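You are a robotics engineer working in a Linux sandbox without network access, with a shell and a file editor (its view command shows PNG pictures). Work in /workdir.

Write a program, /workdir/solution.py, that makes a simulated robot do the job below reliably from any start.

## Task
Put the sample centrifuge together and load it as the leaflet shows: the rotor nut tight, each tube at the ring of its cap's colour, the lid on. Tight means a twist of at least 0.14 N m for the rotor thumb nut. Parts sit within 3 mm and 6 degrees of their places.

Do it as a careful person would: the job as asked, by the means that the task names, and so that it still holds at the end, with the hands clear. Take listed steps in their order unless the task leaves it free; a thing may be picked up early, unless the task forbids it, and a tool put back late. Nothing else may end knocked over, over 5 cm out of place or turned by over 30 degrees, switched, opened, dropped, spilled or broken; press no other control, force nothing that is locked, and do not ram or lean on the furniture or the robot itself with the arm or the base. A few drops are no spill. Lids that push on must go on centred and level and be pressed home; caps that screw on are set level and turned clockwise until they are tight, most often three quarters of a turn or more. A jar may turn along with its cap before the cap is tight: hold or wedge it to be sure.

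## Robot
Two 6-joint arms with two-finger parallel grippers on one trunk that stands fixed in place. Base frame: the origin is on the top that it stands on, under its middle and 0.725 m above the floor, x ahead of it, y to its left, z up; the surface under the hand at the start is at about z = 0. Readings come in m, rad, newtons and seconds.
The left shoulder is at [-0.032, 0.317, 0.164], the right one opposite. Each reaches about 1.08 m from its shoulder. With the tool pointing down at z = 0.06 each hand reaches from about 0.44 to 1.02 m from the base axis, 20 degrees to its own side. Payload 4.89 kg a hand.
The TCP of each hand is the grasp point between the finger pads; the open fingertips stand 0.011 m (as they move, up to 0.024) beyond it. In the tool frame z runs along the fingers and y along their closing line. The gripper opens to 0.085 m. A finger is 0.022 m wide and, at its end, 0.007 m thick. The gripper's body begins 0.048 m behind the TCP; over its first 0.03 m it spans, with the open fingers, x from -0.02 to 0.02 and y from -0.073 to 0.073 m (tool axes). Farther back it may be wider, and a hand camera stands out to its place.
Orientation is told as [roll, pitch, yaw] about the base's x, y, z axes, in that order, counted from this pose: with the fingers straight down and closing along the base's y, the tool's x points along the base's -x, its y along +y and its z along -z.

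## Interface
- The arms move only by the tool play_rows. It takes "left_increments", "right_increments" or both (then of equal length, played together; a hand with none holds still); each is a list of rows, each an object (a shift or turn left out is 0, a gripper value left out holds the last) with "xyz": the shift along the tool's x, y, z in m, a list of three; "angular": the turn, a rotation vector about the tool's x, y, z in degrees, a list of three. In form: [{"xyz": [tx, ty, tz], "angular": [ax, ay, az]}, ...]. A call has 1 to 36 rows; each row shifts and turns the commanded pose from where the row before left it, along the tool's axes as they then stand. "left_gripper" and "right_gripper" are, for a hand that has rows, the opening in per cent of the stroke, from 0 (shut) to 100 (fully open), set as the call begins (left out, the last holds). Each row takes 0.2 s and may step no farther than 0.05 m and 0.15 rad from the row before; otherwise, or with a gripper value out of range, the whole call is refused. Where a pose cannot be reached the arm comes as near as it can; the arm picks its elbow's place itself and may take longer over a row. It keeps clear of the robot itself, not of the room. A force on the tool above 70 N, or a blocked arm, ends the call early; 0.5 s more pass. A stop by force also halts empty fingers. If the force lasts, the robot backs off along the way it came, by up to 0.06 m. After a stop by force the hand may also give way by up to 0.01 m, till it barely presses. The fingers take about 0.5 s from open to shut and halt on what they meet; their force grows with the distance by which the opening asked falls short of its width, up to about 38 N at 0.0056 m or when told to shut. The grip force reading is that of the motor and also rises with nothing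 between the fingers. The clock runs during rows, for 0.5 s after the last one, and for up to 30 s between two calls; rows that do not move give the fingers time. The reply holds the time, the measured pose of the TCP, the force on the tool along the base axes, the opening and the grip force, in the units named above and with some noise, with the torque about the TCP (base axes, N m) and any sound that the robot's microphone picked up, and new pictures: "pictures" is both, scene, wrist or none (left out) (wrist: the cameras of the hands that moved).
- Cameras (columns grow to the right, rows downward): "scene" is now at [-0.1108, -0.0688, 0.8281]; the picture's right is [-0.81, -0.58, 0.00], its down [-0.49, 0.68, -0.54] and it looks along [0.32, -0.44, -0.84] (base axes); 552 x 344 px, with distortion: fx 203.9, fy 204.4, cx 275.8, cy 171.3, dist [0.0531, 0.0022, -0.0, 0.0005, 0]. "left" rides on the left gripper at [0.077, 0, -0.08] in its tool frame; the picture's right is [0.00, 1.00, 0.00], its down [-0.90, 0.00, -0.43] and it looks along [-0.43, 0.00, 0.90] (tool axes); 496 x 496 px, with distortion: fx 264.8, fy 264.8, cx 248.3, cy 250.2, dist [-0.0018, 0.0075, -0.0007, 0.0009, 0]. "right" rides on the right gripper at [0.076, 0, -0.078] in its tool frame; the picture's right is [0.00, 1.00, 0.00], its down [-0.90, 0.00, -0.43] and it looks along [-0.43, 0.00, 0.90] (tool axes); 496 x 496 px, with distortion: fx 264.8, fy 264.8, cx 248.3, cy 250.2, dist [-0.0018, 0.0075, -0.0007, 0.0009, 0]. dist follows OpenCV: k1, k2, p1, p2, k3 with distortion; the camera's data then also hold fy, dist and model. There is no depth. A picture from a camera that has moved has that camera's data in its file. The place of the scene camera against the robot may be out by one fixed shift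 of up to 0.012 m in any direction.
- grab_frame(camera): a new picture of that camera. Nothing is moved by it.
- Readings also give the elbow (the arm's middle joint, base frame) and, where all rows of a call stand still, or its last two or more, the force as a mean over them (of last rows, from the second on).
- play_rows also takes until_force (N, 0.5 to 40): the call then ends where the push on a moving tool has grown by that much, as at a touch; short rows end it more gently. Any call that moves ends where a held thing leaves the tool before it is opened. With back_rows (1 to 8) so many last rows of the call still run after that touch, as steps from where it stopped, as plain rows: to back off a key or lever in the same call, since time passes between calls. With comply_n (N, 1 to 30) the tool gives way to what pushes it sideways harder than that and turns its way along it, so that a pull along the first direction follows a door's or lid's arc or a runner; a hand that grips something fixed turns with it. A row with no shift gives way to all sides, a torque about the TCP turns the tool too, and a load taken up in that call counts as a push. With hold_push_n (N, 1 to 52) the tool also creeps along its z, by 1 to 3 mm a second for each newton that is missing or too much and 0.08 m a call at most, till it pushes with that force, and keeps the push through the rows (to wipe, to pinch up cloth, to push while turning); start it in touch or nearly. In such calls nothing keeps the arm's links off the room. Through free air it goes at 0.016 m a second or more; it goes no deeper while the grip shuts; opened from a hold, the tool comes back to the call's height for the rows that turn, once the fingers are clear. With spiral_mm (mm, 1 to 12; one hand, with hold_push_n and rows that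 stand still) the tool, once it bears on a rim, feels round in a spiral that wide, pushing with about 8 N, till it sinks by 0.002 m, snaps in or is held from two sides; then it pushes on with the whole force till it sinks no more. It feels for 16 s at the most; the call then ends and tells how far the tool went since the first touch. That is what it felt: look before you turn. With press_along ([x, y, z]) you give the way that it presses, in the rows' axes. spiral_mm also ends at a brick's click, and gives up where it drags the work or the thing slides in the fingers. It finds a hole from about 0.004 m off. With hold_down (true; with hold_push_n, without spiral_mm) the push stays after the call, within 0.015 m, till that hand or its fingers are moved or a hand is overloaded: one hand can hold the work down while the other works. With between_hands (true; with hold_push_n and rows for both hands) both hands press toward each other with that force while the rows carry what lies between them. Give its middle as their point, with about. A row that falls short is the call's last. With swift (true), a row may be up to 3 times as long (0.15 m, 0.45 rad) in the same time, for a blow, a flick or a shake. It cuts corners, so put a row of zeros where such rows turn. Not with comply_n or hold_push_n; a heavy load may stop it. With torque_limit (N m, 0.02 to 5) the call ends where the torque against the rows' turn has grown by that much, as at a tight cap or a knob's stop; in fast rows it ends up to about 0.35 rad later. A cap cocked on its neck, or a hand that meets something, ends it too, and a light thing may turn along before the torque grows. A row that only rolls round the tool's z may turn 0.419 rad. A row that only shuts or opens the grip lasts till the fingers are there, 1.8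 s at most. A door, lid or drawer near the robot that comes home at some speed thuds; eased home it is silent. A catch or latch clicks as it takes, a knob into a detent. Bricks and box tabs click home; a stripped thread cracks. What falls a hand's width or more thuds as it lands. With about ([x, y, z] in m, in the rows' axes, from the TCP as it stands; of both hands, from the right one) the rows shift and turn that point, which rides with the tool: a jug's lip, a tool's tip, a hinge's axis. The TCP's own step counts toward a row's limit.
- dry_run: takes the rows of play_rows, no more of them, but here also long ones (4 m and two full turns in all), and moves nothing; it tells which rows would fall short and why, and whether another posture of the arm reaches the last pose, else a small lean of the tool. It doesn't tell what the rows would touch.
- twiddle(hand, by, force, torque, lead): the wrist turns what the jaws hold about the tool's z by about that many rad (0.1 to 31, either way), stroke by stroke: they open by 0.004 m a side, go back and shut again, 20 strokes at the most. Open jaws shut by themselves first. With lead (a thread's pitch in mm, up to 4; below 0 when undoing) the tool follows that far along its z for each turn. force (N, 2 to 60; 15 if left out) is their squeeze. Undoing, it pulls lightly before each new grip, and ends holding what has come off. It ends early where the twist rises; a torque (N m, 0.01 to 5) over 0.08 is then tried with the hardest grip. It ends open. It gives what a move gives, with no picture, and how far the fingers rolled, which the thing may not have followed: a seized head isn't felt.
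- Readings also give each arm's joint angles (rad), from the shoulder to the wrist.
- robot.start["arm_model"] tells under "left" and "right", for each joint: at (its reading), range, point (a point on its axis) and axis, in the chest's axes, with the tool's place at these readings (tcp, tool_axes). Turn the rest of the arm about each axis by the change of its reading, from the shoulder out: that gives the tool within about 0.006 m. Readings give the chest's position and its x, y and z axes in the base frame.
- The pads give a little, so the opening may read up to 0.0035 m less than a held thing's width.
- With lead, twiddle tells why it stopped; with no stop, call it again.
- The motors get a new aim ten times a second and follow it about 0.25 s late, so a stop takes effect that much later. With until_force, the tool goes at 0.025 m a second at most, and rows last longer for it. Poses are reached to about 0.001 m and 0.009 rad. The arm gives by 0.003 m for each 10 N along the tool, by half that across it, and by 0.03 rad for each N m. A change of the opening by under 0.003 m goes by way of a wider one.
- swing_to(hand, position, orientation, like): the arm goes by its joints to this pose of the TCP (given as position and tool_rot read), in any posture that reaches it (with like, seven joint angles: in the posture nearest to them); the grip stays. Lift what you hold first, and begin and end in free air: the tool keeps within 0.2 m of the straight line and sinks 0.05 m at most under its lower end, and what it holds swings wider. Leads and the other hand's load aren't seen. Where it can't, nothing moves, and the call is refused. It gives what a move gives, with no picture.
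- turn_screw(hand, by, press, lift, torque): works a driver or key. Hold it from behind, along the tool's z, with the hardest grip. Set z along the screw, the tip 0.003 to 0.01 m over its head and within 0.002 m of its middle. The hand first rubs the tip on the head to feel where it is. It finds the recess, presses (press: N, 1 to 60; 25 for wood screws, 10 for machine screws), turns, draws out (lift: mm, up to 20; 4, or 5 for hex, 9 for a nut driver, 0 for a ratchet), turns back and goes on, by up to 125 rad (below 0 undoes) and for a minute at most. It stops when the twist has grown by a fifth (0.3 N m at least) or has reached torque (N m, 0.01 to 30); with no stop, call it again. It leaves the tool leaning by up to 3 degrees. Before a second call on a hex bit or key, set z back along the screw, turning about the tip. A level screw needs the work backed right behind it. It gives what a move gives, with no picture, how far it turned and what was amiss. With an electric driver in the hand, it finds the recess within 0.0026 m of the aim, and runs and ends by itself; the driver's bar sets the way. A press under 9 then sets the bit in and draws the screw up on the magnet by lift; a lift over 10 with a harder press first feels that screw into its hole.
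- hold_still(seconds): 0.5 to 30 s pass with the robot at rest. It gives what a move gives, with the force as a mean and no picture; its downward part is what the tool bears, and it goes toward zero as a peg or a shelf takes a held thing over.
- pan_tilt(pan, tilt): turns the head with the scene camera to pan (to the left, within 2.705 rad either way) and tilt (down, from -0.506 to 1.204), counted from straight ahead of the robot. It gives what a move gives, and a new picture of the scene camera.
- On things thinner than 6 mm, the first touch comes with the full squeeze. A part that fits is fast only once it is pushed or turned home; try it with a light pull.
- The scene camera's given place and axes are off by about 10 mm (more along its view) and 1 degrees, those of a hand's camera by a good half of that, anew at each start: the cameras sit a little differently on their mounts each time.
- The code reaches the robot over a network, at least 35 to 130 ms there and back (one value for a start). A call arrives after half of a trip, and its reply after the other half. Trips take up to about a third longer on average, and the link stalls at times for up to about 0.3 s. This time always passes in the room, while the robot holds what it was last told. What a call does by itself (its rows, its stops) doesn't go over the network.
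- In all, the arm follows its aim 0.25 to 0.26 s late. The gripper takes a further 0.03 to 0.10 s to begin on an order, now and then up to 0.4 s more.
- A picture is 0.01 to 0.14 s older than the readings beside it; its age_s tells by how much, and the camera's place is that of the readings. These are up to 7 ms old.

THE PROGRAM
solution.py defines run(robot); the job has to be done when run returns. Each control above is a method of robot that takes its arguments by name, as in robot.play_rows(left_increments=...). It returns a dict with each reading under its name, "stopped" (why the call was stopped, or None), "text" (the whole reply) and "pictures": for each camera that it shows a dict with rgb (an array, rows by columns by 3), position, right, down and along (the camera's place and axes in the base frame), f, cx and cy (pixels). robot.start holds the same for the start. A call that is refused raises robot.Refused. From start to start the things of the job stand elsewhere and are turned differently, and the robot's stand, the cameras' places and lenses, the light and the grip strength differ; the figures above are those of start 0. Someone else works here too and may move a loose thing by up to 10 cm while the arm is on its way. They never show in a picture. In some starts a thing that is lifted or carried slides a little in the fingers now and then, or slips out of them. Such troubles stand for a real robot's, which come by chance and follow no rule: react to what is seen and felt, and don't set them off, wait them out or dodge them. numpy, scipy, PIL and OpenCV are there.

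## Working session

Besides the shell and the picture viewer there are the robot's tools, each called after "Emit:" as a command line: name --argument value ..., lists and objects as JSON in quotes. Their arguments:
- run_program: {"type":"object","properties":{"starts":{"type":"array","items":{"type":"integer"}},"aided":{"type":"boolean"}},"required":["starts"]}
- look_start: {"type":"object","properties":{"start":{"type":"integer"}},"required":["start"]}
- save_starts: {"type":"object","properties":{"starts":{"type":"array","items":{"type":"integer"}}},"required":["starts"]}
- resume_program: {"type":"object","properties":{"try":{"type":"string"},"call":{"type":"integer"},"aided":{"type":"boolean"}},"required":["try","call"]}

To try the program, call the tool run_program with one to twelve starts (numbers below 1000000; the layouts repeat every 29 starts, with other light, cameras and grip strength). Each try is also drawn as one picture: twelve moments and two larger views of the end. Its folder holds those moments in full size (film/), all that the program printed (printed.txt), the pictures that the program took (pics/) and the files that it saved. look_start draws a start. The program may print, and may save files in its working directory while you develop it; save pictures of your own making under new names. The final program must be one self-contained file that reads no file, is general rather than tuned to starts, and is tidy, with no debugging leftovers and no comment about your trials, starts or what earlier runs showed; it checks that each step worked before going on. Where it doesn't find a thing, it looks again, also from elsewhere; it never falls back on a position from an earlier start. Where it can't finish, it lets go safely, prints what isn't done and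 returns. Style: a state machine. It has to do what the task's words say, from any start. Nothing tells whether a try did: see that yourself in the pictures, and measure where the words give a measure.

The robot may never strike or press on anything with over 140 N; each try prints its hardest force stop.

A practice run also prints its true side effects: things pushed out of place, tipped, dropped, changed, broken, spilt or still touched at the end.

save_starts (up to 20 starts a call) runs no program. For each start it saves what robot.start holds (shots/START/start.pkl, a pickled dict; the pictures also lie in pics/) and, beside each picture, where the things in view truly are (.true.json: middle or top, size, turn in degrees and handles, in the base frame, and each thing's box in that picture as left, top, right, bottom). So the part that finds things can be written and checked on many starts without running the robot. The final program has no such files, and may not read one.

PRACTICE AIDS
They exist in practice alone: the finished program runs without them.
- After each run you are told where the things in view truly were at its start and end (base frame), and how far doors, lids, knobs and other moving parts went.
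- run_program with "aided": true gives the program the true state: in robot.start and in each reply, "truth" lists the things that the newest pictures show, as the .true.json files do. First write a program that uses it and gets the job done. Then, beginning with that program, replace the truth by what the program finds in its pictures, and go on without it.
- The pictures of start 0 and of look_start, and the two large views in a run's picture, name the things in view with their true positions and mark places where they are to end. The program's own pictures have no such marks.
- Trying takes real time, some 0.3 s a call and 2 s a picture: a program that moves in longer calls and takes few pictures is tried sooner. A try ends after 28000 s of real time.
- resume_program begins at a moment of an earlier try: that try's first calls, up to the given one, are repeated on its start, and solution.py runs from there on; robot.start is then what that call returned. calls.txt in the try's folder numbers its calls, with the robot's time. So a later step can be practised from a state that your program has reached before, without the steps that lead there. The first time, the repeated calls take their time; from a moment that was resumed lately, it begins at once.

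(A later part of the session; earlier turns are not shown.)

Emit:
run_program --starts '[204,1190,206,209,212,213]'

```text
start 204: the program ran to its end; ended at 926 s after 325 calls; force stops 0; side effects: none; picture: runs/049_start204/film.png
truly, at the start (base frame, m): rotor middle [0.16, -0.209, 0.013], turned 88.0 degrees; clamp washer middle [0.179, -0.346, 0.005], turned 96.0 degrees; steel bucket middle [0.359, -0.851, 0.032], turned 49.0 degrees; red capped tube middle [0.356, -0.705, 0.056], turned -105.0 degrees; steel bucket middle [0.143, -0.533, 0.032], turned -82.0 degrees; blue capped tube middle [0.387, -0.586, 0.056], turned -105.0 degrees; steel bucket middle [0.165, -0.85, 0.032], turned 26.0 degrees; yellow capped tube middle [0.377, -0.625, 0.056], turned -105.0 degrees; steel bucket middle [0.466, -0.688, 0.032], turned -84.0 degrees; red capped tube middle [0.336, -0.784, 0.056], turned -105.0 degrees; steel bucket middle [0.485, -0.583, 0.032], turned 53.0 degrees; blue capped tube middle [0.367, -0.665, 0.056], turned -105.0 degrees; steel bucket middle [0.486, -0.801, 0.032], turned -141.0 degrees; yellow capped tube middle [0.346, -0.744, 0.056], turned -105.0 degrees; dome lid middle [0.438, -0.203, 0.05], turned -89.0 degrees; rotor thumb nut middle [0.284, -0.085, 0.008], turned -1.0 degrees
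truly, at the end (base frame, m): rotor middle [0.33, -0.44, 0.116], turned 89.0 degrees; clamp washer middle [0.33, -0.441, 0.134], turned -127.0 degrees; steel bucket middle [0.284, -0.44, 0.09], turned 97.0 degrees; red capped tube middle [0.377, -0.44, 0.112], turned -2.0 degrees; steel bucket middle [0.354, -0.4, 0.09], turned 0.0 degrees; blue capped tube middle [0.355, -0.4, 0.112], turned -18.0 degrees; steel bucket middle [0.306, -0.481, 0.09], turned -93.0 degrees; yellow capped tube middle [0.353, -0.48, 0.112], turned -57.0 degrees; steel bucket middle [0.377, -0.441, 0.09], turned -36.0 degrees; red capped tube middle [0.285, -0.44, 0.112], turned -27.0 degrees; steel bucket middle [0.308, -0.399, 0.09], turned -154.0 degrees; blue capped tube middle [0.306, -0.482, 0.112], turned -169.0 degrees; steel bucket middle [0.353, -0.481, 0.09], turned -161.0 degrees; yellow capped tube middle [0.308, -0.399, 0.112], turned 76.0 degrees; dome lid middle [0.331, -0.44, 0.145], turned -134.0 degrees; rotor thumb nut middle [0.33, -0.44, 0.146], turned -41.0 degrees
Done: the centrifuge is loaded and shut.
calls 325 time 926.4 pics 73 cpu 107 MB 356

start 1190: the program ran to its end; ended at 956 s after 327 calls; force stops 0; side effects: none; picture: runs/049_start1190/film.png
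truly, at the start (base frame, m): rotor middle [0.16, -0.209, 0.013], turned 88.0 degrees; clamp washer middle [0.179, -0.346, 0.005], turned 96.0 degrees; steel bucket middle [0.359, -0.851, 0.032], turned 49.0 degrees; red capped tube middle [0.356, -0.705, 0.056], turned -105.0 degrees; steel bucket middle [0.143, -0.533, 0.032], turned -82.0 degrees; blue capped tube middle [0.387, -0.586, 0.056], turned -105.0 degrees; steel bucket middle [0.165, -0.85, 0.032], turned 26.0 degrees; yellow capped tube middle [0.377, -0.625, 0.056], turned -105.0 degrees; steel bucket middle [0.466, -0.689, 0.032], turned -84.0 degrees; red capped tube middle [0.335, -0.784, 0.056], turned -105.0 degrees; steel bucket middle [0.485, -0.583, 0.032], turned 53.0 degrees; blue capped tube middle [0.366, -0.665, 0.056], turned -105.0 degrees; steel bucket middle [0.486, -0.801, 0.032], turned -141.0 degrees; yellow capped tube middle [0.346, -0.744, 0.056], turned -105.0 degrees; dome lid middle [0.438, -0.203, 0.05], turned -89.0 degrees; rotor thumb nut middle [0.284, -0.085, 0.008], turned -1.0 degrees
truly, at the end (base frame, m): rotor middle [0.33, -0.44, 0.116], turned 92.0 degrees; clamp washer middle [0.33, -0.44, 0.134], turned -134.0 degrees; steel bucket middle [0.284, -0.441, 0.09], turned 100.0 degrees; red capped tube middle [0.376, -0.438, 0.112], turned 1.0 degrees; steel bucket middle [0.352, -0.399, 0.09], turned 2.0 degrees; blue capped tube middle [0.352, -0.399, 0.112], turned -16.0 degrees; steel bucket middle [0.308, -0.481, 0.09], turned -86.0 degrees; yellow capped tube middle [0.354, -0.479, 0.112], turned -55.0 degrees; steel bucket middle [0.376, -0.438, 0.09], turned -35.0 degrees; red capped tube middle [0.284, -0.441, 0.112], turned -25.0 degrees; steel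 bucket middle [0.306, -0.401, 0.09], turned -151.0 degrees; blue capped tube middle [0.308, -0.481, 0.112], turned -169.0 degrees; steel bucket middle [0.355, -0.48, 0.09], turned -160.0 degrees; yellow capped tube middle [0.306, -0.401, 0.112], turned 80.0 degrees; dome lid middle [0.331, -0.439, 0.145], turned -134.0 degrees; rotor thumb nut middle [0.33, -0.44, 0.146], turned -114.0 degrees
Done: the centrifuge is loaded and shut.
calls 327 time 956.3 pics 74 cpu 112 MB 353

start 206: the program ran to its end; ended at 1121 s after 404 calls; force stops 0; side effects: none; picture: runs/049_start206/film.png
truly, at the start (base frame, m): rotor middle [0.175, 0.233, 0.013], turned -85.0 degrees; steel bucket middle [0.089, -0.001, 0.032], turned -105.0 degrees; red capped tube middle [0.293, -0.253, 0.056], turned -84.0 degrees; steel bucket middle [0.366, -0.235, 0.032], turned 133.0 degrees; blue capped tube middle [0.279, -0.131, 0.056], turned -84.0 degrees; steel bucket middle [0.203, -0.298, 0.032], turned -150.0 degrees; yellow capped tube middle [0.284, -0.172, 0.056], turned -84.0 degrees; steel bucket middle [0.198, -0.178, 0.032], turned 34.0 degrees; red capped tube middle [0.302, -0.335, 0.056], turned -84.0 degrees; steel bucket middle [0.406, -0.366, 0.032], turned 103.0 degrees; blue capped tube middle [0.288, -0.212, 0.056], turned -84.0 degrees; steel bucket middle [0.221, -0.395, 0.032], turned 163.0 degrees; yellow capped tube middle [0.297, -0.294, 0.056], turned -84.0 degrees; dome lid middle [0.388, 0.266, 0.05], turned -93.0 degrees; rotor thumb nut middle [0.173, 0.366, 0.008], turned 41.0 degrees; centrifuge leaflet middle [0.524, -0.1, 0.133], turned -90.0 degrees
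truly, at the end (base frame, m): rotor middle [0.23, 0.01, 0.116], turned -89.0 degrees; clamp washer middle [0.23, 0.01, 0.134], turned 63.0 degrees; steel bucket middle [0.252, 0.051, 0.09], turned -175.0 degrees; red capped tube middle [0.184, 0.009, 0.112], turned -178.0 degrees; steel bucket middle [0.276, 0.011, 0.09], turned 115.0 degrees; blue capped tube middle [0.208, -0.03, 0.112], turned -180.0 degrees; steel bucket middle [0.254, -0.029, 0.09], turned -132.0 degrees; yellow capped tube middle [0.255, -0.029, 0.112], turned -73.0 degrees; steel bucket middle [0.183, 0.009, 0.09], turned -83.0 degrees; red capped tube middle [0.276, 0.011, 0.112], turned 3.0 degrees; steel bucket middle [0.206, 0.05, 0.09], turned -131.0 degrees; blue capped tube middle [0.252, 0.052, 0.112], turned 35.0 degrees; steel bucket middle [0.208, -0.031, 0.09], turned 27.0 degrees; yellow capped tube middle [0.207, 0.05, 0.112], turned 39.0 degrees; dome lid middle [0.231, 0.009, 0.145], turned -152.0 degrees; rotor thumb nut middle [0.23, 0.01, 0.146], turned 42.0 degrees
#92 stopped in row 6 (left hand): the held thing left the tool; the commanded pose is now the measured one
grip: the washer did not come up
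#132 slid nut [-6.9  0.1  8.4] -0.064 0.83
approach: the right arm would fall short
approach: the right arm would fall short
Done: the centrifuge is loaded and shut.
calls 404 time 1121.4 pics 79 cpu 152 MB 545

start 209: the program ran to its end; ended at 897 s after 322 calls; force stops 0; side effects: none; picture: runs/049_start209/film.png
truly, at the start (base frame, m): rotor middle [0.252, 0.234, 0.013], turned -76.0 degrees; clamp washer middle [0.157, -0.083, 0.005], turned 144.0 degrees; steel bucket middle [0.292, -0.457, 0.032], turned 129.0 degrees; red capped tube middle [0.367, -0.263, 0.056], turned -104.0 degrees; steel bucket middle [0.461, -0.081, 0.032], turned 31.0 degrees; blue capped tube middle [0.398, -0.144, 0.056], turned -104.0 degrees; steel bucket middle [0.468, -0.32, 0.032], turned -143.0 degrees; yellow capped tube middle [0.388, -0.184, 0.056], turned -104.0 degrees; steel bucket middle [0.146, -0.171, 0.032], turned 117.0 degrees; red capped tube middle [0.347, -0.343, 0.056], turned -104.0 degrees; steel bucket middle [0.432, -0.403, 0.032], turned -1.0 degrees; blue capped tube middle [0.378, -0.224, 0.056], turned -104.0 degrees; steel bucket middle [0.196, -0.271, 0.032], turned -51.0 degrees; yellow capped tube middle [0.357, -0.303, 0.056], turned -104.0 degrees; dome lid middle [0.48, 0.245, 0.05], turned -90.0 degrees; rotor thumb nut middle [0.403, 0.381, 0.008], turned 129.0 degrees
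truly, at the end (base frame, m): rotor middle [0.33, 0.01, 0.116], turned -93.0 degrees; clamp washer middle [0.33, 0.01, 0.134], turned -155.0 degrees; steel bucket middle [0.305, -0.029, 0.09], turned 92.0 degrees; red capped tube middle [0.285, 0.012, 0.112], turned 1.0 degrees; steel bucket middle [0.309, 0.051, 0.09], turned -12.0 degrees; blue capped tube middle [0.306, -0.029, 0.112], turned 169.0 degrees; steel bucket middle [0.284, 0.012, 0.09], turned 35.0 degrees; yellow capped tube middle [0.352, -0.031, 0.112], turned 127.0 degrees; steel bucket middle [0.377, 0.007, 0.09], turned 178.0 degrees; red capped tube middle [0.377, 0.007, 0.112], turned -168.0 degrees; steel bucket middle [0.356, 0.049, 0.09], turned -7.0 degrees; blue capped tube middle [0.355, 0.048, 0.112], turned -64.0 degrees; steel bucket middle [0.352, -0.032, 0.09], turned -39.0 degrees; yellow capped tube middle [0.309, 0.05, 0.112], turned 21.0 degrees; dome lid middle [0.33, 0.009, 0.145], turned -127.0 degrees; rotor thumb nut middle [0.33, 0.01, 0.146], turned 170.0 degrees
Done: the centrifuge is loaded and shut.
calls 322 time 896.9 pics 69 cpu 94 MB 536

start 212: the program ran to its end; ended at 974 s after 342 calls; force stops 0; side effects: none; picture: runs/049_start212/film.png
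truly, at the start (base frame, m): rotor middle [0.188, -0.084, 0.013], turned -32.0 degrees; clamp washer middle [0.333, -0.176, 0.005], turned -122.0 degrees; steel bucket middle [0.416, -0.51, 0.032], turned 63.0 degrees; red capped tube middle [0.334, -0.604, 0.056], turned -94.0 degrees; blue capped tube middle [0.344, -0.481, 0.056], turned -94.0 degrees; steel bucket middle [0.069, -0.652, 0.032], turned -110.0 degrees; yellow capped tube middle [0.341, -0.522, 0.056], turned -94.0 degrees; red capped tube middle [0.328, -0.686, 0.056], turned -94.0 degrees; steel bucket middle [0.436, -0.613, 0.032], turned -97.0 degrees; blue capped tube middle [0.338, -0.563, 0.056], turned -94.0 degrees; steel bucket middle [0.393, -0.807, 0.032], turned 6.0 degrees; yellow capped tube middle [0.331, -0.645, 0.056], turned -94.0 degrees; dome lid middle [0.495, -0.048, 0.05], turned -172.0 degrees; rotor thumb nut middle [0.23, 0.064, 0.008], turned 88.0 degrees; centrifuge leaflet middle [0.618, -0.408, 0.133], turned -88.0 degrees; tube holder middle [0.336, -0.583, 0.021], turned -94.0 degrees
truly, at the end (base frame, m): rotor middle [0.33, -0.34, 0.116], turned 91.0 degrees; clamp washer middle [0.33, -0.34, 0.134], turned -87.0 degrees; steel bucket middle [0.377, -0.339, 0.09], turned 94.0 degrees; red capped tube middle [0.378, -0.339, 0.112], turned 0.0 degrees; steel bucket middle [0.353, -0.299, 0.09], turned 144.0 degrees; blue capped tube middle [0.307, -0.38, 0.112], turned -172.0 degrees; steel bucket middle [0.306, -0.3, 0.09], turned 174.0 degrees; yellow capped tube middle [0.354, -0.381, 0.112], turned -50.0 degrees; steel bucket middle [0.307, -0.38, 0.09], turned -85.0 degrees; red capped tube middle [0.284, -0.341, 0.112], turned 176.0 degrees; steel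 bucket middle [0.284, -0.341, 0.09], turned 115.0 degrees; blue capped tube middle [0.352, -0.299, 0.112], turned 23.0 degrees; steel bucket middle [0.354, -0.381, 0.09], turned 3.0 degrees; yellow capped tube middle [0.306, -0.301, 0.112], turned 81.0 degrees; dome lid middle [0.331, -0.34, 0.145], turned 148.0 degrees; rotor thumb nut middle [0.33, -0.34, 0.146], turned -9.0 degrees
grip: the rotor was not between the fingers
#72 moved rotor [-78.  10.   0.]
Done: the centrifuge is loaded and shut.
calls 342 time 973.7 pics 72 cpu 99 MB 341

start 213: the program ran to its end; ended at 966 s after 337 calls; force stops 0; side effects: none; picture: runs/049_start213/film.png
truly, at the start (base frame, m): rotor middle [0.223, 0.162, 0.013], turned -108.0 degrees; clamp washer middle [0.191, 0.309, 0.005], turned 57.0 degrees; steel bucket middle [0.127, -0.167, 0.032], turned -152.0 degrees; red capped tube middle [0.352, -0.359, 0.056], turned -80.0 degrees; steel bucket middle [0.473, -0.293, 0.032], turned -134.0 degrees; blue capped tube middle [0.33, -0.238, 0.056], turned -80.0 degrees; steel bucket middle [0.459, -0.203, 0.032], turned -119.0 degrees; yellow capped tube middle [0.337, -0.278, 0.056], turned -80.0 degrees; steel bucket middle [0.472, -0.143, 0.032], turned -121.0 degrees; red capped tube middle [0.367, -0.439, 0.056], turned -80.0 degrees; steel bucket middle [0.445, -0.354, 0.032], turned -33.0 degrees; blue capped tube middle [0.345, -0.318, 0.056], turned -80.0 degrees; yellow capped tube middle [0.359, -0.399, 0.056], turned -80.0 degrees; dome lid middle [0.514, 0.258, 0.05], turned -77.0 degrees; rotor thumb nut middle [0.343, 0.226, 0.008], turned 54.0 degrees; centrifuge leaflet middle [0.624, -0.15, 0.133], turned -90.0 degrees
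truly, at the end (base frame, m): rotor middle [0.33, -0.04, 0.116], turned -90.0 degrees; clamp washer middle [0.33, -0.04, 0.134], turned 67.0 degrees; steel bucket middle [0.283, -0.041, 0.09], turned 104.0 degrees; red capped tube middle [0.284, -0.041, 0.112], turned 178.0 degrees; steel bucket middle [0.376, -0.04, 0.09], turned -147.0 degrees; blue capped tube middle [0.353, -0.001, 0.112], turned -24.0 degrees; steel bucket middle [0.353, -0.081, 0.09], turned 137.0 degrees; yellow capped tube middle [0.353, -0.08, 0.112], turned -62.0 degrees; steel bucket middle [0.305, -0.081, 0.09], turned 115.0 degrees; red capped tube middle [0.375, -0.04, 0.112], turned -17.0 degrees; steel bucket middle [0.306, 0.0, 0.09], turned 90.0 degrees; blue capped tube middle [0.305, -0.081, 0.112], turned 173.0 degrees; steel bucket middle [0.353, -0.001, 0.09], turned -59.0 degrees; yellow capped tube middle [0.306, 0.0, 0.112], turned 77.0 degrees; dome lid middle [0.33, -0.041, 0.145], turned -118.0 degrees; rotor thumb nut middle [0.33, -0.04, 0.146], turned -32.0 degrees
Done: the centrifuge is loaded and shut.
calls 337 time 966.2 pics 71 cpu 101 MB 537
```

View /workdir/runs/049_start204/film.png

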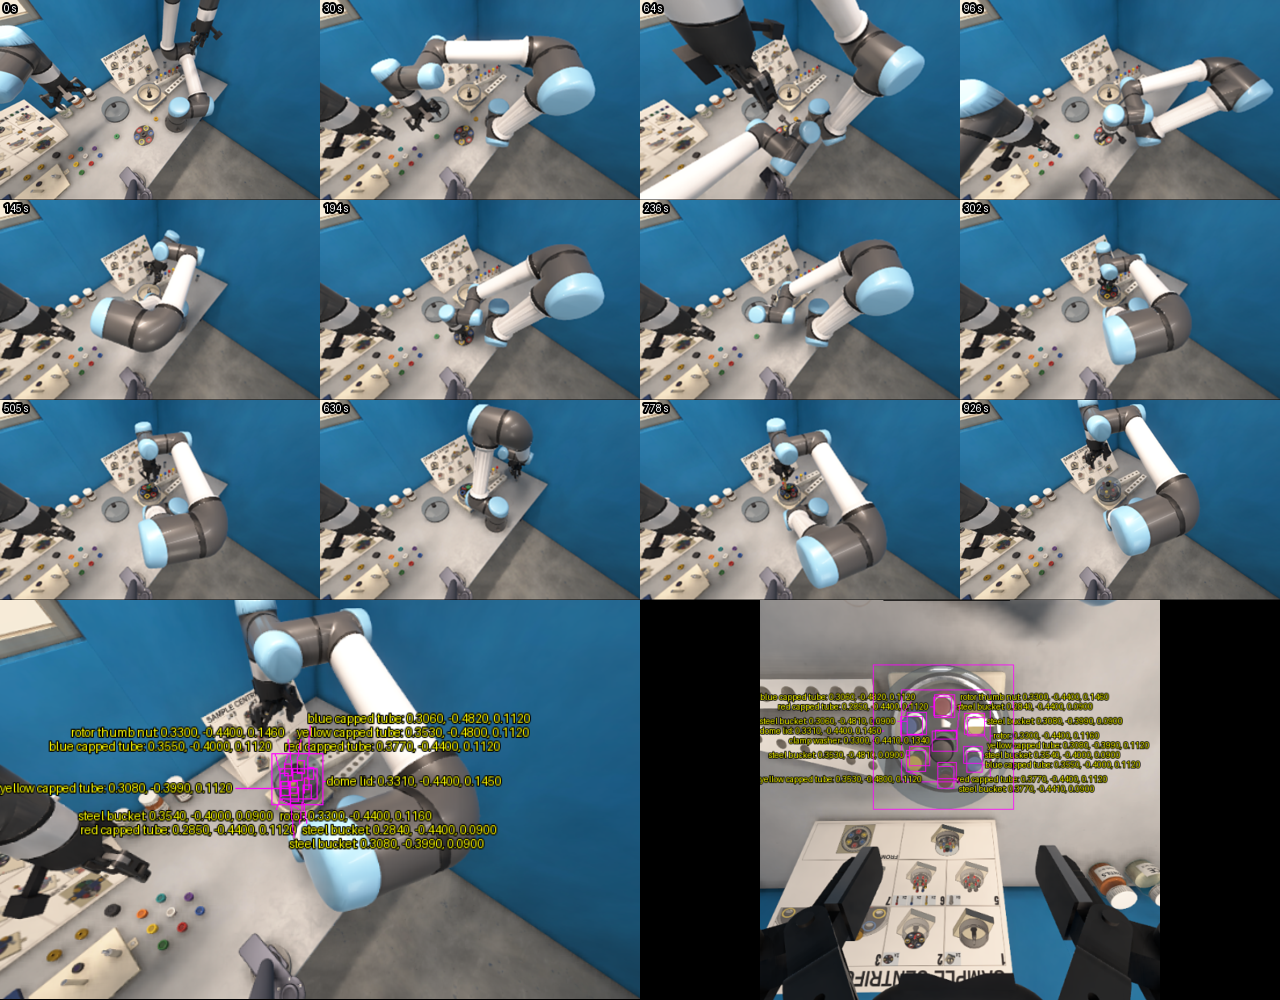

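```bash
cd /workdir; cp -r src dev/src_049; grep -v '^    #' runs/049_start206/log.txt | cut -c1-200 | sed -n 1,70p
```

```text
BEGIN [rotor] #0 t=0 cpu=1
UNFOLD [rotor] #0 t=0 cpu=1
LOCATE [rotor] #0 t=0 cpu=1
  wall -0.5480000000000003 base [0.2313 0.0112 0.    ] 0.0 [('rotor', '', 0.177, 0.229, 0.55)]
CALIBRATE [rotor] #2 t=7 cpu=2
  mounts {'left': array([-0.0025,  0.0018, -0.0035,  0.0001,  0.0005, -0.0064]), 'right': array([ 0.0058,  0.0018,  0.0006, -0.0028, -0.0039,  0.0054])}
MEASURE [rotor] #31 t=84 cpu=10
  wall -0.5351180566715078 base [ 0.2302  0.0099 -0.0011] 1.5840006573382786 [('rotor', '', 0.177, 0.229, 0.55)]
SURVEY [rotor] #35 t=102 cpu=14
  wall -0.5351180566715078 base [ 0.2302  0.0099 -0.0011] 1.5840006573382786 [('rotor', '', 0.175, 0.233, 5.05), ('washer', '', 0.196, 0.433, 3.92), ('nut', '', 0.173, 0.366, 4.28), ('bucket', '', 0.1
CHOOSE [rotor] #54 t=179 cpu=54
  plan 2.84 right [0.1754 0.2327]  1.08 0.0 True
APPROACH [rotor] #54 t=179 cpu=59
  spot ([0.1751, 0.2328, 0.0], [-0.3, 0.0, 0.0], np.float64(0.96))
GRIP [rotor] #58 t=202 cpu=63
CARRY [rotor] #62 t=212 cpu=63
  in_hand rotor d [-0.   0.   0.1] turn [-0.002  0.    -0.001] match 0.94
FIT [rotor] #66 t=217 cpu=63
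CHECK [rotor] #73 t=236 cpu=63
CHOOSE [washer] #74 t=237 cpu=63
  plan 11.09 left [0.1959 0.4325]  -0.17 0.52 False
APPROACH [washer] #74 t=237 cpu=65
  spot ([0.1956, 0.4327, 0.0], [-0.3, 0.1, 0.0], np.float64(0.93))
GRIP [washer] #76 t=245 cpu=65
SET_DOWN [washer] #80 t=254 cpu=65
  in_hand washer d [0.  0.  0.5] turn [0.001 0.005 0.   ] match 0.74
CHOOSE [washer] #86 t=268 cpu=66
  plan 0.1 left [0.2993 0.1956]  0.29 0.0 True
APPROACH [washer] #86 t=268 cpu=68
  spot ([0.2998, 0.1952, 0.0], [0.5, -0.4, 0.0], np.float64(1.0))
GRIP [washer] #88 t=274 cpu=69
  TROUBLE the washer did not come up
RECOVER [washer] #92 t=283 cpu=69
SEARCH [washer] #94 t=287 cpu=69
  cands [(0.3191, 0.1622, np.False_, 1.21)]
CHOOSE [washer] #102 t=305 cpu=71
  plan 0.3 left [0.3191 0.1622]  -1.31 0.0 True
APPROACH [washer] #102 t=305 cpu=72
  spot ([0.3189, 0.1626, 0.0], [-0.2, 0.4, 0.0], np.float64(0.94))
GRIP [washer] #106 t=314 cpu=73
CARRY [washer] #110 t=322 cpu=73
  in_hand washer d [-0.1 -0.   0.4] turn [-0.001  0.03   0.   ] match 0.69
FIT [washer] #114 t=327 cpu=74
CHECK [washer] #123 t=342 cpu=74
  home True washer d [ 0.7 -0.1  0. ] z 0.129 match 0.75 shown 1.00
CHOOSE [nut] #124 t=344 cpu=74
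  plan 11.7 left [0.1728 0.3655]  -0.71 0.68 False
APPROACH [nut] #124 t=344 cpu=77
  spot ([0.1728, 0.3659, 0.0], [-0.0, 0.4, 0.0], np.float64(0.92))
GRIP [nut] #126 t=351 cpu=78
SET_DOWN [nut] #130 t=360 cpu=78
  in_hand nut d [-6.9  0.1  8.4] turn [-0.001 -0.064 -0.001] match 0.83
CHOOSE [nut] #136 t=373 cpu=80
  plan 0.07 right [0.2192 0.2194]  0.93 0.0 True
APPROACH [nut] #136 t=373 cpu=82
  spot ([0.2194, 0.2191, 0.0], [0.2, -0.3, 0.0], np.float64(1.0))
GRIP [nut] #140 t=383 cpu=84
CARRY [nut] #144 t=393 cpu=84
  in_hand nut d [-0.4  0.   0.3] turn [ 0.003  0.008 -0.   ] match 0.88
FIT [nut] #146 t=396 cpu=85
CHECK [nut] #155 t=410 cpu=85
  home True nut d [0.1 0.3 0. ] z 0.146 match 0.81 shown 1.00
TIGHTEN [nut] #156 t=412 cpu=85
CHECK [nut] #171 t=585 cpu=86
  home True nut d [0.2 0.8 0. ] z 0.138 match 0.62 shown 1.00
CHOOSE [bucket 1] #172 t=586 cpu=86
  plan 1.42 left [ 0.1987 -0.1778]  -1.04 0.0 True
APPROACH [bucket 1] #172 t=586 cpu=90
  spot ([0.1984, -0.1782, 0.0], [-0.3, -0.4, 0.0], np.float64(0.77))
GRIP [bucket 1] #176 t=594 cpu=91
```

Emit:
run_program --starts '[214,215,216,217,218,219,220]'

```text
start 214: the program ran to its end; ended at 971 s after 330 calls; force stops 0; side effects: none; picture: runs/050_start214/film.png
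truly, at the start (base frame, m): rotor middle [0.304, -0.129, 0.013], turned 178.0 degrees; clamp washer middle [0.147, -0.059, 0.005], turned -64.0 degrees; steel bucket middle [0.472, -0.403, 0.032], turned 140.0 degrees; red capped tube middle [0.334, -0.597, 0.056], turned -91.0 degrees; blue capped tube middle [0.336, -0.474, 0.056], turned -91.0 degrees; steel bucket middle [0.189, -0.306, 0.032], turned 80.0 degrees; yellow capped tube middle [0.335, -0.515, 0.056], turned -91.0 degrees; steel bucket middle [0.304, -0.757, 0.032], turned 148.0 degrees; red capped tube middle [0.332, -0.679, 0.056], turned -91.0 degrees; steel bucket middle [0.181, -0.54, 0.032], turned -105.0 degrees; blue capped tube middle [0.335, -0.556, 0.056], turned -91.0 degrees; yellow capped tube middle [0.333, -0.638, 0.056], turned -91.0 degrees; dome lid middle [0.513, -0.113, 0.05], turned -163.0 degrees; rotor thumb nut middle [0.224, 0.021, 0.008], turned 4.0 degrees; cocoa jar middle [0.68, -0.05, 0.048], turned -76.0 degrees; lentils jar middle [0.688, 0.045, 0.048], turned -90.0 degrees
truly, at the end (base frame, m): rotor middle [0.33, -0.34, 0.116], turned 93.0 degrees; clamp washer middle [0.33, -0.34, 0.134], turned -122.0 degrees; steel bucket middle [0.304, -0.3, 0.09], turned 66.0 degrees; red capped tube middle [0.284, -0.342, 0.112], turned -172.0 degrees; steel bucket middle [0.355, -0.379, 0.09], turned -52.0 degrees; blue capped tube middle [0.308, -0.381, 0.112], turned 89.0 degrees; steel bucket middle [0.352, -0.298, 0.09], turned 13.0 degrees; yellow capped tube middle [0.303, -0.3, 0.112], turned 111.0 degrees; steel bucket middle [0.376, -0.338, 0.09], turned -140.0 degrees; red capped tube middle [0.375, -0.338, 0.112], turned 1.0 degrees; steel bucket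 middle [0.308, -0.381, 0.09], turned 16.0 degrees; blue capped tube middle [0.352, -0.298, 0.112], turned 33.0 degrees; steel bucket middle [0.284, -0.343, 0.09], turned 174.0 degrees; yellow capped tube middle [0.355, -0.379, 0.112], turned -79.0 degrees; dome lid middle [0.33, -0.34, 0.145], turned 163.0 degrees; rotor thumb nut middle [0.33, -0.34, 0.146], turned -79.0 degrees
approach: the right arm would fall short
Done: the centrifuge is loaded and shut.
calls 330 time 971.1 pics 71 cpu 112 MB 534

start 215: the program ran to its end; ended at 1018 s after 356 calls; force stops 0; side effects: none; picture: runs/050_start215/film.png
truly, at the start (base frame, m): rotor middle [0.288, 0.159, 0.013], turned -69.0 degrees; clamp washer middle [0.244, 0.354, 0.005], turned -50.0 degrees; steel bucket middle [0.484, 0.077, 0.032], turned -130.0 degrees; red capped tube middle [0.368, -0.329, 0.056], turned -89.0 degrees; steel bucket middle [0.457, -0.262, 0.032], turned 63.0 degrees; blue capped tube middle [0.365, -0.206, 0.056], turned -89.0 degrees; steel bucket middle [0.463, -0.095, 0.032], turned -167.0 degrees; yellow capped tube middle [0.366, -0.247, 0.056], turned -89.0 degrees; steel bucket middle [0.334, -0.493, 0.032], turned 57.0 degrees; red capped tube middle [0.37, -0.411, 0.056], turned -89.0 degrees; steel bucket middle [0.487, -0.189, 0.032], turned 57.0 degrees; blue capped tube middle [0.367, -0.288, 0.056], turned -89.0 degrees; steel bucket middle [0.503, -0.414, 0.032], turned 159.0 degrees; yellow capped tube middle [0.369, -0.37, 0.056], turned -89.0 degrees; dome lid middle [0.508, 0.215, 0.05], turned -88.0 degrees; rotor thumb nut middle [0.068, 0.258, 0.008], turned 140.0 degrees
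truly, at the end (base frame, m): rotor middle [0.33, -0.04, 0.116], turned -88.0 degrees; clamp washer middle [0.33, -0.041, 0.134], turned -89.0 degrees; steel bucket middle [0.355, -0.081, 0.09], turned -60.0 degrees; red capped tube middle [0.285, -0.042, 0.112], turned -179.0 degrees; steel bucket middle [0.308, -0.082, 0.09], turned 134.0 degrees; blue capped tube middle [0.353, 0.0, 0.112], turned -47.0 degrees; steel bucket middle [0.353, 0.001, 0.09], turned 61.0 degrees; yellow capped tube middle [0.306, -0.001, 0.112], turned -48.0 degrees; steel bucket middle [0.306, 0.0, 0.09], turned -131.0 degrees; red capped tube middle [0.377, -0.038, 0.112], turned 2.0 degrees; steel bucket middle [0.377, -0.038, 0.09], turned 44.0 degrees; blue capped tube middle [0.309, -0.082, 0.112], turned 160.0 degrees; steel bucket middle [0.284, -0.042, 0.09], turned 2.0 degrees; yellow capped tube middle [0.355, -0.081, 0.112], turned -126.0 degrees; dome lid middle [0.331, -0.041, 0.145], turned -121.0 degrees; rotor thumb nut middle [0.33, -0.04, 0.146], turned 122.0 degrees
#163 stopped in row 7 (right hand): the held thing left the tool; the commanded pose is now the measured one
carry: the right arm did not arrive: stopped in row 7 (right hand): the held thing left the tool; the commanded pose is now the measured one
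Done: the centrifuge is loaded and shut.
calls 356 time 1017.8 pics 74 cpu 148 MB 552

start 216: the program ran to its end; ended at 941 s after 338 calls; force stops 0; side effects: none; picture: runs/050_start216/film.png
truly, at the start (base frame, m): rotor middle [0.19, 0.231, 0.013], turned 112.0 degrees; clamp washer middle [0.205, 0.36, 0.005], turned 168.0 degrees; steel bucket middle [0.153, -0.288, 0.032], turned 62.0 degrees; red capped tube middle [0.336, -0.277, 0.056], turned -90.0 degrees; steel bucket middle [0.145, -0.072, 0.032], turned 73.0 degrees; blue capped tube middle [0.336, -0.154, 0.056], turned -90.0 degrees; steel bucket middle [0.181, 0.1, 0.032], turned -180.0 degrees; yellow capped tube middle [0.336, -0.195, 0.056], turned -90.0 degrees; steel bucket middle [0.464, -0.116, 0.032], turned 25.0 degrees; red capped tube middle [0.336, -0.359, 0.056], turned -90.0 degrees; steel bucket middle [0.416, -0.335, 0.032], turned 21.0 degrees; blue capped tube middle [0.336, -0.236, 0.056], turned -90.0 degrees; steel bucket middle [0.45, -0.221, 0.032], turned 147.0 degrees; yellow capped tube middle [0.336, -0.318, 0.056], turned -90.0 degrees; dome lid middle [0.446, 0.33, 0.05], turned -95.0 degrees; rotor thumb nut middle [0.273, 0.358, 0.008], turned -63.0 degrees
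truly, at the end (base frame, m): rotor middle [0.33, 0.01, 0.116], turned 90.0 degrees; clamp washer middle [0.33, 0.01, 0.134], turned -36.0 degrees; steel bucket middle [0.307, -0.03, 0.09], turned 12.0 degrees; red capped tube middle [0.284, 0.009, 0.112], turned 4.0 degrees; steel bucket middle [0.353, 0.05, 0.09], turned -152.0 degrees; blue capped tube middle [0.353, 0.049, 0.112], turned -58.0 degrees; steel bucket middle [0.284, 0.01, 0.09], turned 37.0 degrees; yellow capped tube middle [0.354, -0.031, 0.112], turned -69.0 degrees; steel bucket middle [0.354, -0.031, 0.09], turned -25.0 degrees; red capped tube middle [0.376, 0.01, 0.112], turned -12.0 degrees; steel bucket middle [0.307, 0.05, 0.09], turned 140.0 degrees; blue capped tube middle [0.307, -0.03, 0.112], turned 143.0 degrees; steel bucket middle [0.377, 0.01, 0.09], turned 134.0 degrees; yellow capped tube middle [0.307, 0.05, 0.112], turned 40.0 degrees; dome lid middle [0.33, 0.01, 0.145], turned -142.0 degrees; rotor thumb nut middle [0.33, 0.01, 0.146], turned -62.0 degrees
Done: the centrifuge is loaded and shut.
calls 338 time 941.2 pics 70 cpu 118 MB 534

start 217: the program ran to its end; ended at 1041 s after 367 calls; force stops 0; side effects: none; picture: runs/050_start217/film.png
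truly, at the start (base frame, m): rotor middle [0.213, 0.161, 0.013], turned -158.0 degrees; clamp washer middle [0.087, 0.297, 0.005], turned 179.0 degrees; steel bucket middle [0.149, 0.044, 0.032], turned -178.0 degrees; red capped tube middle [0.288, -0.344, 0.056], turned -89.0 degrees; steel bucket middle [0.349, -0.297, 0.032], turned -74.0 degrees; blue capped tube middle [0.285, -0.221, 0.056], turned -89.0 degrees; steel bucket middle [0.421, -0.233, 0.032], turned 69.0 degrees; yellow capped tube middle [0.286, -0.262, 0.056], turned -89.0 degrees; red capped tube middle [0.29, -0.426, 0.056], turned -89.0 degrees; steel bucket middle [0.294, -0.512, 0.032], turned 59.0 degrees; blue capped tube middle [0.287, -0.303, 0.056], turned -89.0 degrees; steel bucket middle [0.471, -0.397, 0.032], turned 80.0 degrees; yellow capped tube middle [0.289, -0.385, 0.056], turned -89.0 degrees; dome lid middle [0.43, 0.204, 0.05], turned -98.0 degrees; rotor thumb nut middle [0.198, 0.375, 0.008], turned -35.0 degrees; centrifuge base middle [0.28, -0.04, 0.077], turned -90.0 degrees
truly, at the end (base frame, m): rotor middle [0.28, -0.04, 0.116], turned -90.0 degrees; clamp washer middle [0.28, -0.04, 0.134], turned -65.0 degrees; steel bucket middle [0.257, 0.0, 0.09], turned -23.0 degrees; red capped tube middle [0.327, -0.04, 0.112], turned -8.0 degrees; steel bucket middle [0.304, -0.081, 0.09], turned -130.0 degrees; blue capped tube middle [0.257, -0.081, 0.112], turned -146.0 degrees; steel bucket middle [0.234, -0.04, 0.09], turned -122.0 degrees; yellow capped tube middle [0.258, 0.0, 0.112], turned -64.0 degrees; steel bucket middle [0.257, -0.081, 0.09], turned 168.0 degrees; red capped tube middle [0.234, -0.04, 0.112], turned 167.0 degrees; steel bucket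 middle [0.304, 0.001, 0.09], turned 167.0 degrees; blue capped tube middle [0.304, 0.0, 0.112], turned -25.0 degrees; steel bucket middle [0.327, -0.04, 0.09], turned 91.0 degrees; yellow capped tube middle [0.303, -0.08, 0.112], turned -158.0 degrees; dome lid middle [0.281, -0.04, 0.145], turned -127.0 degrees; rotor thumb nut middle [0.28, -0.04, 0.146], turned -148.0 degrees
#59 slid rotor [-0.   0.   0.4] 0.002 0.95
#77 heard: thud | stopped in row 7 (right hand): the held thing left the tool; the commanded pose is now the measured one
carry: the right arm did not arrive: stopped in row 7 (right hand): the held thing left the tool; the commanded pose is now the measured one
Done: the centrifuge is loaded and shut.
calls 367 time 1041.1 pics 75 cpu 131 MB 356

start 218: the program ran to its end; ended at 966 s after 341 calls; force stops 0; side effects: none; picture: runs/050_start218/film.png
truly, at the start (base frame, m): rotor middle [0.201, 0.172, 0.013], turned -67.0 degrees; clamp washer middle [0.242, 0.386, 0.005], turned 126.0 degrees; steel bucket middle [0.441, -0.261, 0.032], turned -9.0 degrees; red capped tube middle [0.368, -0.299, 0.056], turned -95.0 degrees; steel bucket middle [0.452, -0.197, 0.032], turned 14.0 degrees; blue capped tube middle [0.379, -0.176, 0.056], turned -95.0 degrees; steel bucket middle [0.213, -0.448, 0.032], turned 150.0 degrees; yellow capped tube middle [0.375, -0.217, 0.056], turned -95.0 degrees; steel bucket middle [0.443, -0.418, 0.032], turned -150.0 degrees; red capped tube middle [0.361, -0.381, 0.056], turned -95.0 degrees; steel bucket middle [0.17, -0.367, 0.032], turned 19.0 degrees; blue capped tube middle [0.372, -0.258, 0.056], turned -95.0 degrees; steel bucket middle [0.148, -0.086, 0.032], turned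 -167.0 degrees; yellow capped tube middle [0.365, -0.34, 0.056], turned -95.0 degrees; dome lid middle [0.484, 0.19, 0.05], turned -93.0 degrees; rotor thumb nut middle [0.325, 0.316, 0.008], turned -29.0 degrees
truly, at the end (base frame, m): rotor middle [0.33, -0.04, 0.116], turned -88.0 degrees; clamp washer middle [0.33, -0.04, 0.134], turned 106.0 degrees; steel bucket middle [0.283, -0.042, 0.09], turned 166.0 degrees; red capped tube middle [0.283, -0.042, 0.112], turned 6.0 degrees; steel bucket middle [0.376, -0.038, 0.09], turned -13.0 degrees; blue capped tube middle [0.309, -0.08, 0.112], turned 170.0 degrees; steel bucket middle [0.351, 0.002, 0.09], turned 177.0 degrees; yellow capped tube middle [0.306, 0.0, 0.112], turned -50.0 degrees; steel bucket middle [0.306, 0.0, 0.09], turned -17.0 degrees; red capped tube middle [0.376, -0.038, 0.112], turned -10.0 degrees; steel bucket middle [0.308, -0.081, 0.09], turned -126.0 degrees; blue capped tube middle [0.351, 0.001, 0.112], turned -45.0 degrees; steel bucket middle [0.354, -0.079, 0.09], turned -152.0 degrees; yellow capped tube middle [0.354, -0.079, 0.112], turned -137.0 degrees; dome lid middle [0.33, -0.039, 0.145], turned -123.0 degrees; rotor thumb nut middle [0.33, -0.04, 0.146], turned -127.0 degrees
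grip: the rotor was not between the fingers
#61 moved rotor [41. 40.  0.]
Done: the centrifuge is loaded and shut.
calls 341 time 966.1 pics 72 cpu 119 MB 539

start 219: the program ran to its end; ended at 1098 s after 368 calls; force stops 0; side effects: none; picture: runs/050_start219/film.png
truly, at the start (base frame, m): rotor middle [0.214, 0.174, 0.013], turned 6.0 degrees; clamp washer middle [0.223, 0.326, 0.005], turned 113.0 degrees; steel bucket middle [0.163, -0.142, 0.032], turned 37.0 degrees; red capped tube middle [0.37, -0.332, 0.056], turned -89.0 degrees; steel bucket middle [0.538, -0.429, 0.032], turned -9.0 degrees; blue capped tube middle [0.367, -0.209, 0.056], turned -89.0 degrees; steel bucket middle [0.426, -0.198, 0.032], turned -171.0 degrees; yellow capped tube middle [0.368, -0.25, 0.056], turned -89.0 degrees; steel bucket middle [0.105, -0.175, 0.032], turned 142.0 degrees; red capped tube middle [0.372, -0.414, 0.056], turned -89.0 degrees; steel bucket middle [0.182, -0.431, 0.032], turned -157.0 degrees; blue capped tube middle [0.369, -0.291, 0.056], turned -89.0 degrees; steel bucket middle [0.438, -0.364, 0.032], turned 55.0 degrees; yellow capped tube middle [0.371, -0.373, 0.056], turned -89.0 degrees; dome lid middle [0.478, 0.21, 0.05], turned 162.0 degrees; rotor thumb nut middle [0.297, 0.295, 0.008], turned 76.0 degrees
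truly, at the end (base frame, m): rotor middle [0.33, -0.04, 0.116], turned -90.0 degrees; clamp washer middle [0.33, -0.04, 0.134], turned 100.0 degrees; steel bucket middle [0.378, -0.04, 0.09], turned 146.0 degrees; red capped tube middle [0.379, -0.04, 0.112], turned -12.0 degrees; steel bucket middle [0.353, -0.081, 0.09], turned -132.0 degrees; blue capped tube middle [0.307, -0.08, 0.112], turned 132.0 degrees; steel bucket middle [0.284, -0.04, 0.09], turned 25.0 degrees; yellow capped tube middle [0.353, -0.08, 0.112], turned 122.0 degrees; steel bucket middle [0.308, 0.0, 0.09], turned -22.0 degrees; red capped tube middle [0.285, -0.04, 0.112], turned 180.0 degrees; steel bucket middle [0.307, -0.08, 0.09], turned 91.0 degrees; blue capped tube middle [0.355, -0.001, 0.112], turned -22.0 degrees; steel bucket middle [0.354, 0.0, 0.09], turned 7.0 degrees; yellow capped tube middle [0.308, -0.001, 0.112], turned 55.0 degrees; dome lid middle [0.331, -0.04, 0.145], turned 129.0 degrees; rotor thumb nut middle [0.33, -0.04, 0.146], turned 14.0 degrees
#120 stopped in row 6 (right hand): the held thing left the tool; the commanded pose is now the measured one
grip: the bucket did not come up
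Done: the centrifuge is loaded and shut.
calls 368 time 1098.0 pics 76 cpu 162 MB 550

start 220: the program ran to its end; ended at 918 s after 326 calls; force stops 0; side effects: none; picture: runs/050_start220/film.png
truly, at the start (base frame, m): rotor middle [0.055, 0.151, 0.013], turned 6.0 degrees; clamp washer middle [0.24, 0.208, 0.005], turned -50.0 degrees; steel bucket middle [0.421, 0.02, 0.032], turned 31.0 degrees; red capped tube middle [0.28, -0.275, 0.056], turned -90.0 degrees; steel bucket middle [0.103, -0.099, 0.032], turned -110.0 degrees; blue capped tube middle [0.281, -0.152, 0.056], turned -90.0 degrees; steel bucket middle [0.388, -0.272, 0.032], turned 51.0 degrees; yellow capped tube middle [0.281, -0.193, 0.056], turned -90.0 degrees; steel bucket middle [0.393, -0.13, 0.032], turned 118.0 degrees; red capped tube middle [0.28, -0.357, 0.056], turned -90.0 degrees; steel bucket middle [0.145, -0.029, 0.032], turned 164.0 degrees; blue capped tube middle [0.28, -0.234, 0.056], turned -90.0 degrees; steel bucket middle [0.103, -0.155, 0.032], turned 68.0 degrees; yellow capped tube middle [0.28, -0.316, 0.056], turned -90.0 degrees; dome lid middle [0.462, 0.248, 0.05], turned -85.0 degrees; rotor thumb nut middle [0.3, 0.374, 0.008], turned 65.0 degrees
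truly, at the end (base frame, m): rotor middle [0.28, 0.01, 0.116], turned 92.0 degrees; clamp washer middle [0.28, 0.009, 0.134], turned -78.0 degrees; steel bucket middle [0.305, -0.031, 0.09], turned 119.0 degrees; red capped tube middle [0.233, 0.008, 0.112], turned 178.0 degrees; steel bucket middle [0.258, -0.031, 0.09], turned 127.0 degrees; blue capped tube middle [0.259, -0.031, 0.112], turned -154.0 degrees; steel bucket middle [0.326, 0.011, 0.09], turned 38.0 degrees; yellow capped tube middle [0.305, -0.031, 0.112], turned -59.0 degrees; steel bucket middle [0.233, 0.008, 0.09], turned -38.0 degrees; red capped tube middle [0.326, 0.011, 0.112], turned 0.0 degrees; steel bucket middle [0.303, 0.051, 0.09], turned -168.0 degrees; blue capped tube middle [0.303, 0.05, 0.112], turned -39.0 degrees; steel bucket middle [0.256, 0.049, 0.09], turned -121.0 degrees; yellow capped tube middle [0.256, 0.048, 0.112], turned 37.0 degrees; dome lid middle [0.28, 0.009, 0.145], turned -122.0 degrees; rotor thumb nut middle [0.28, 0.01, 0.146], turned -11.0 degrees
Done: the centrifuge is loaded and shut.
calls 326 time 917.9 pics 69 cpu 118 MB 536
```

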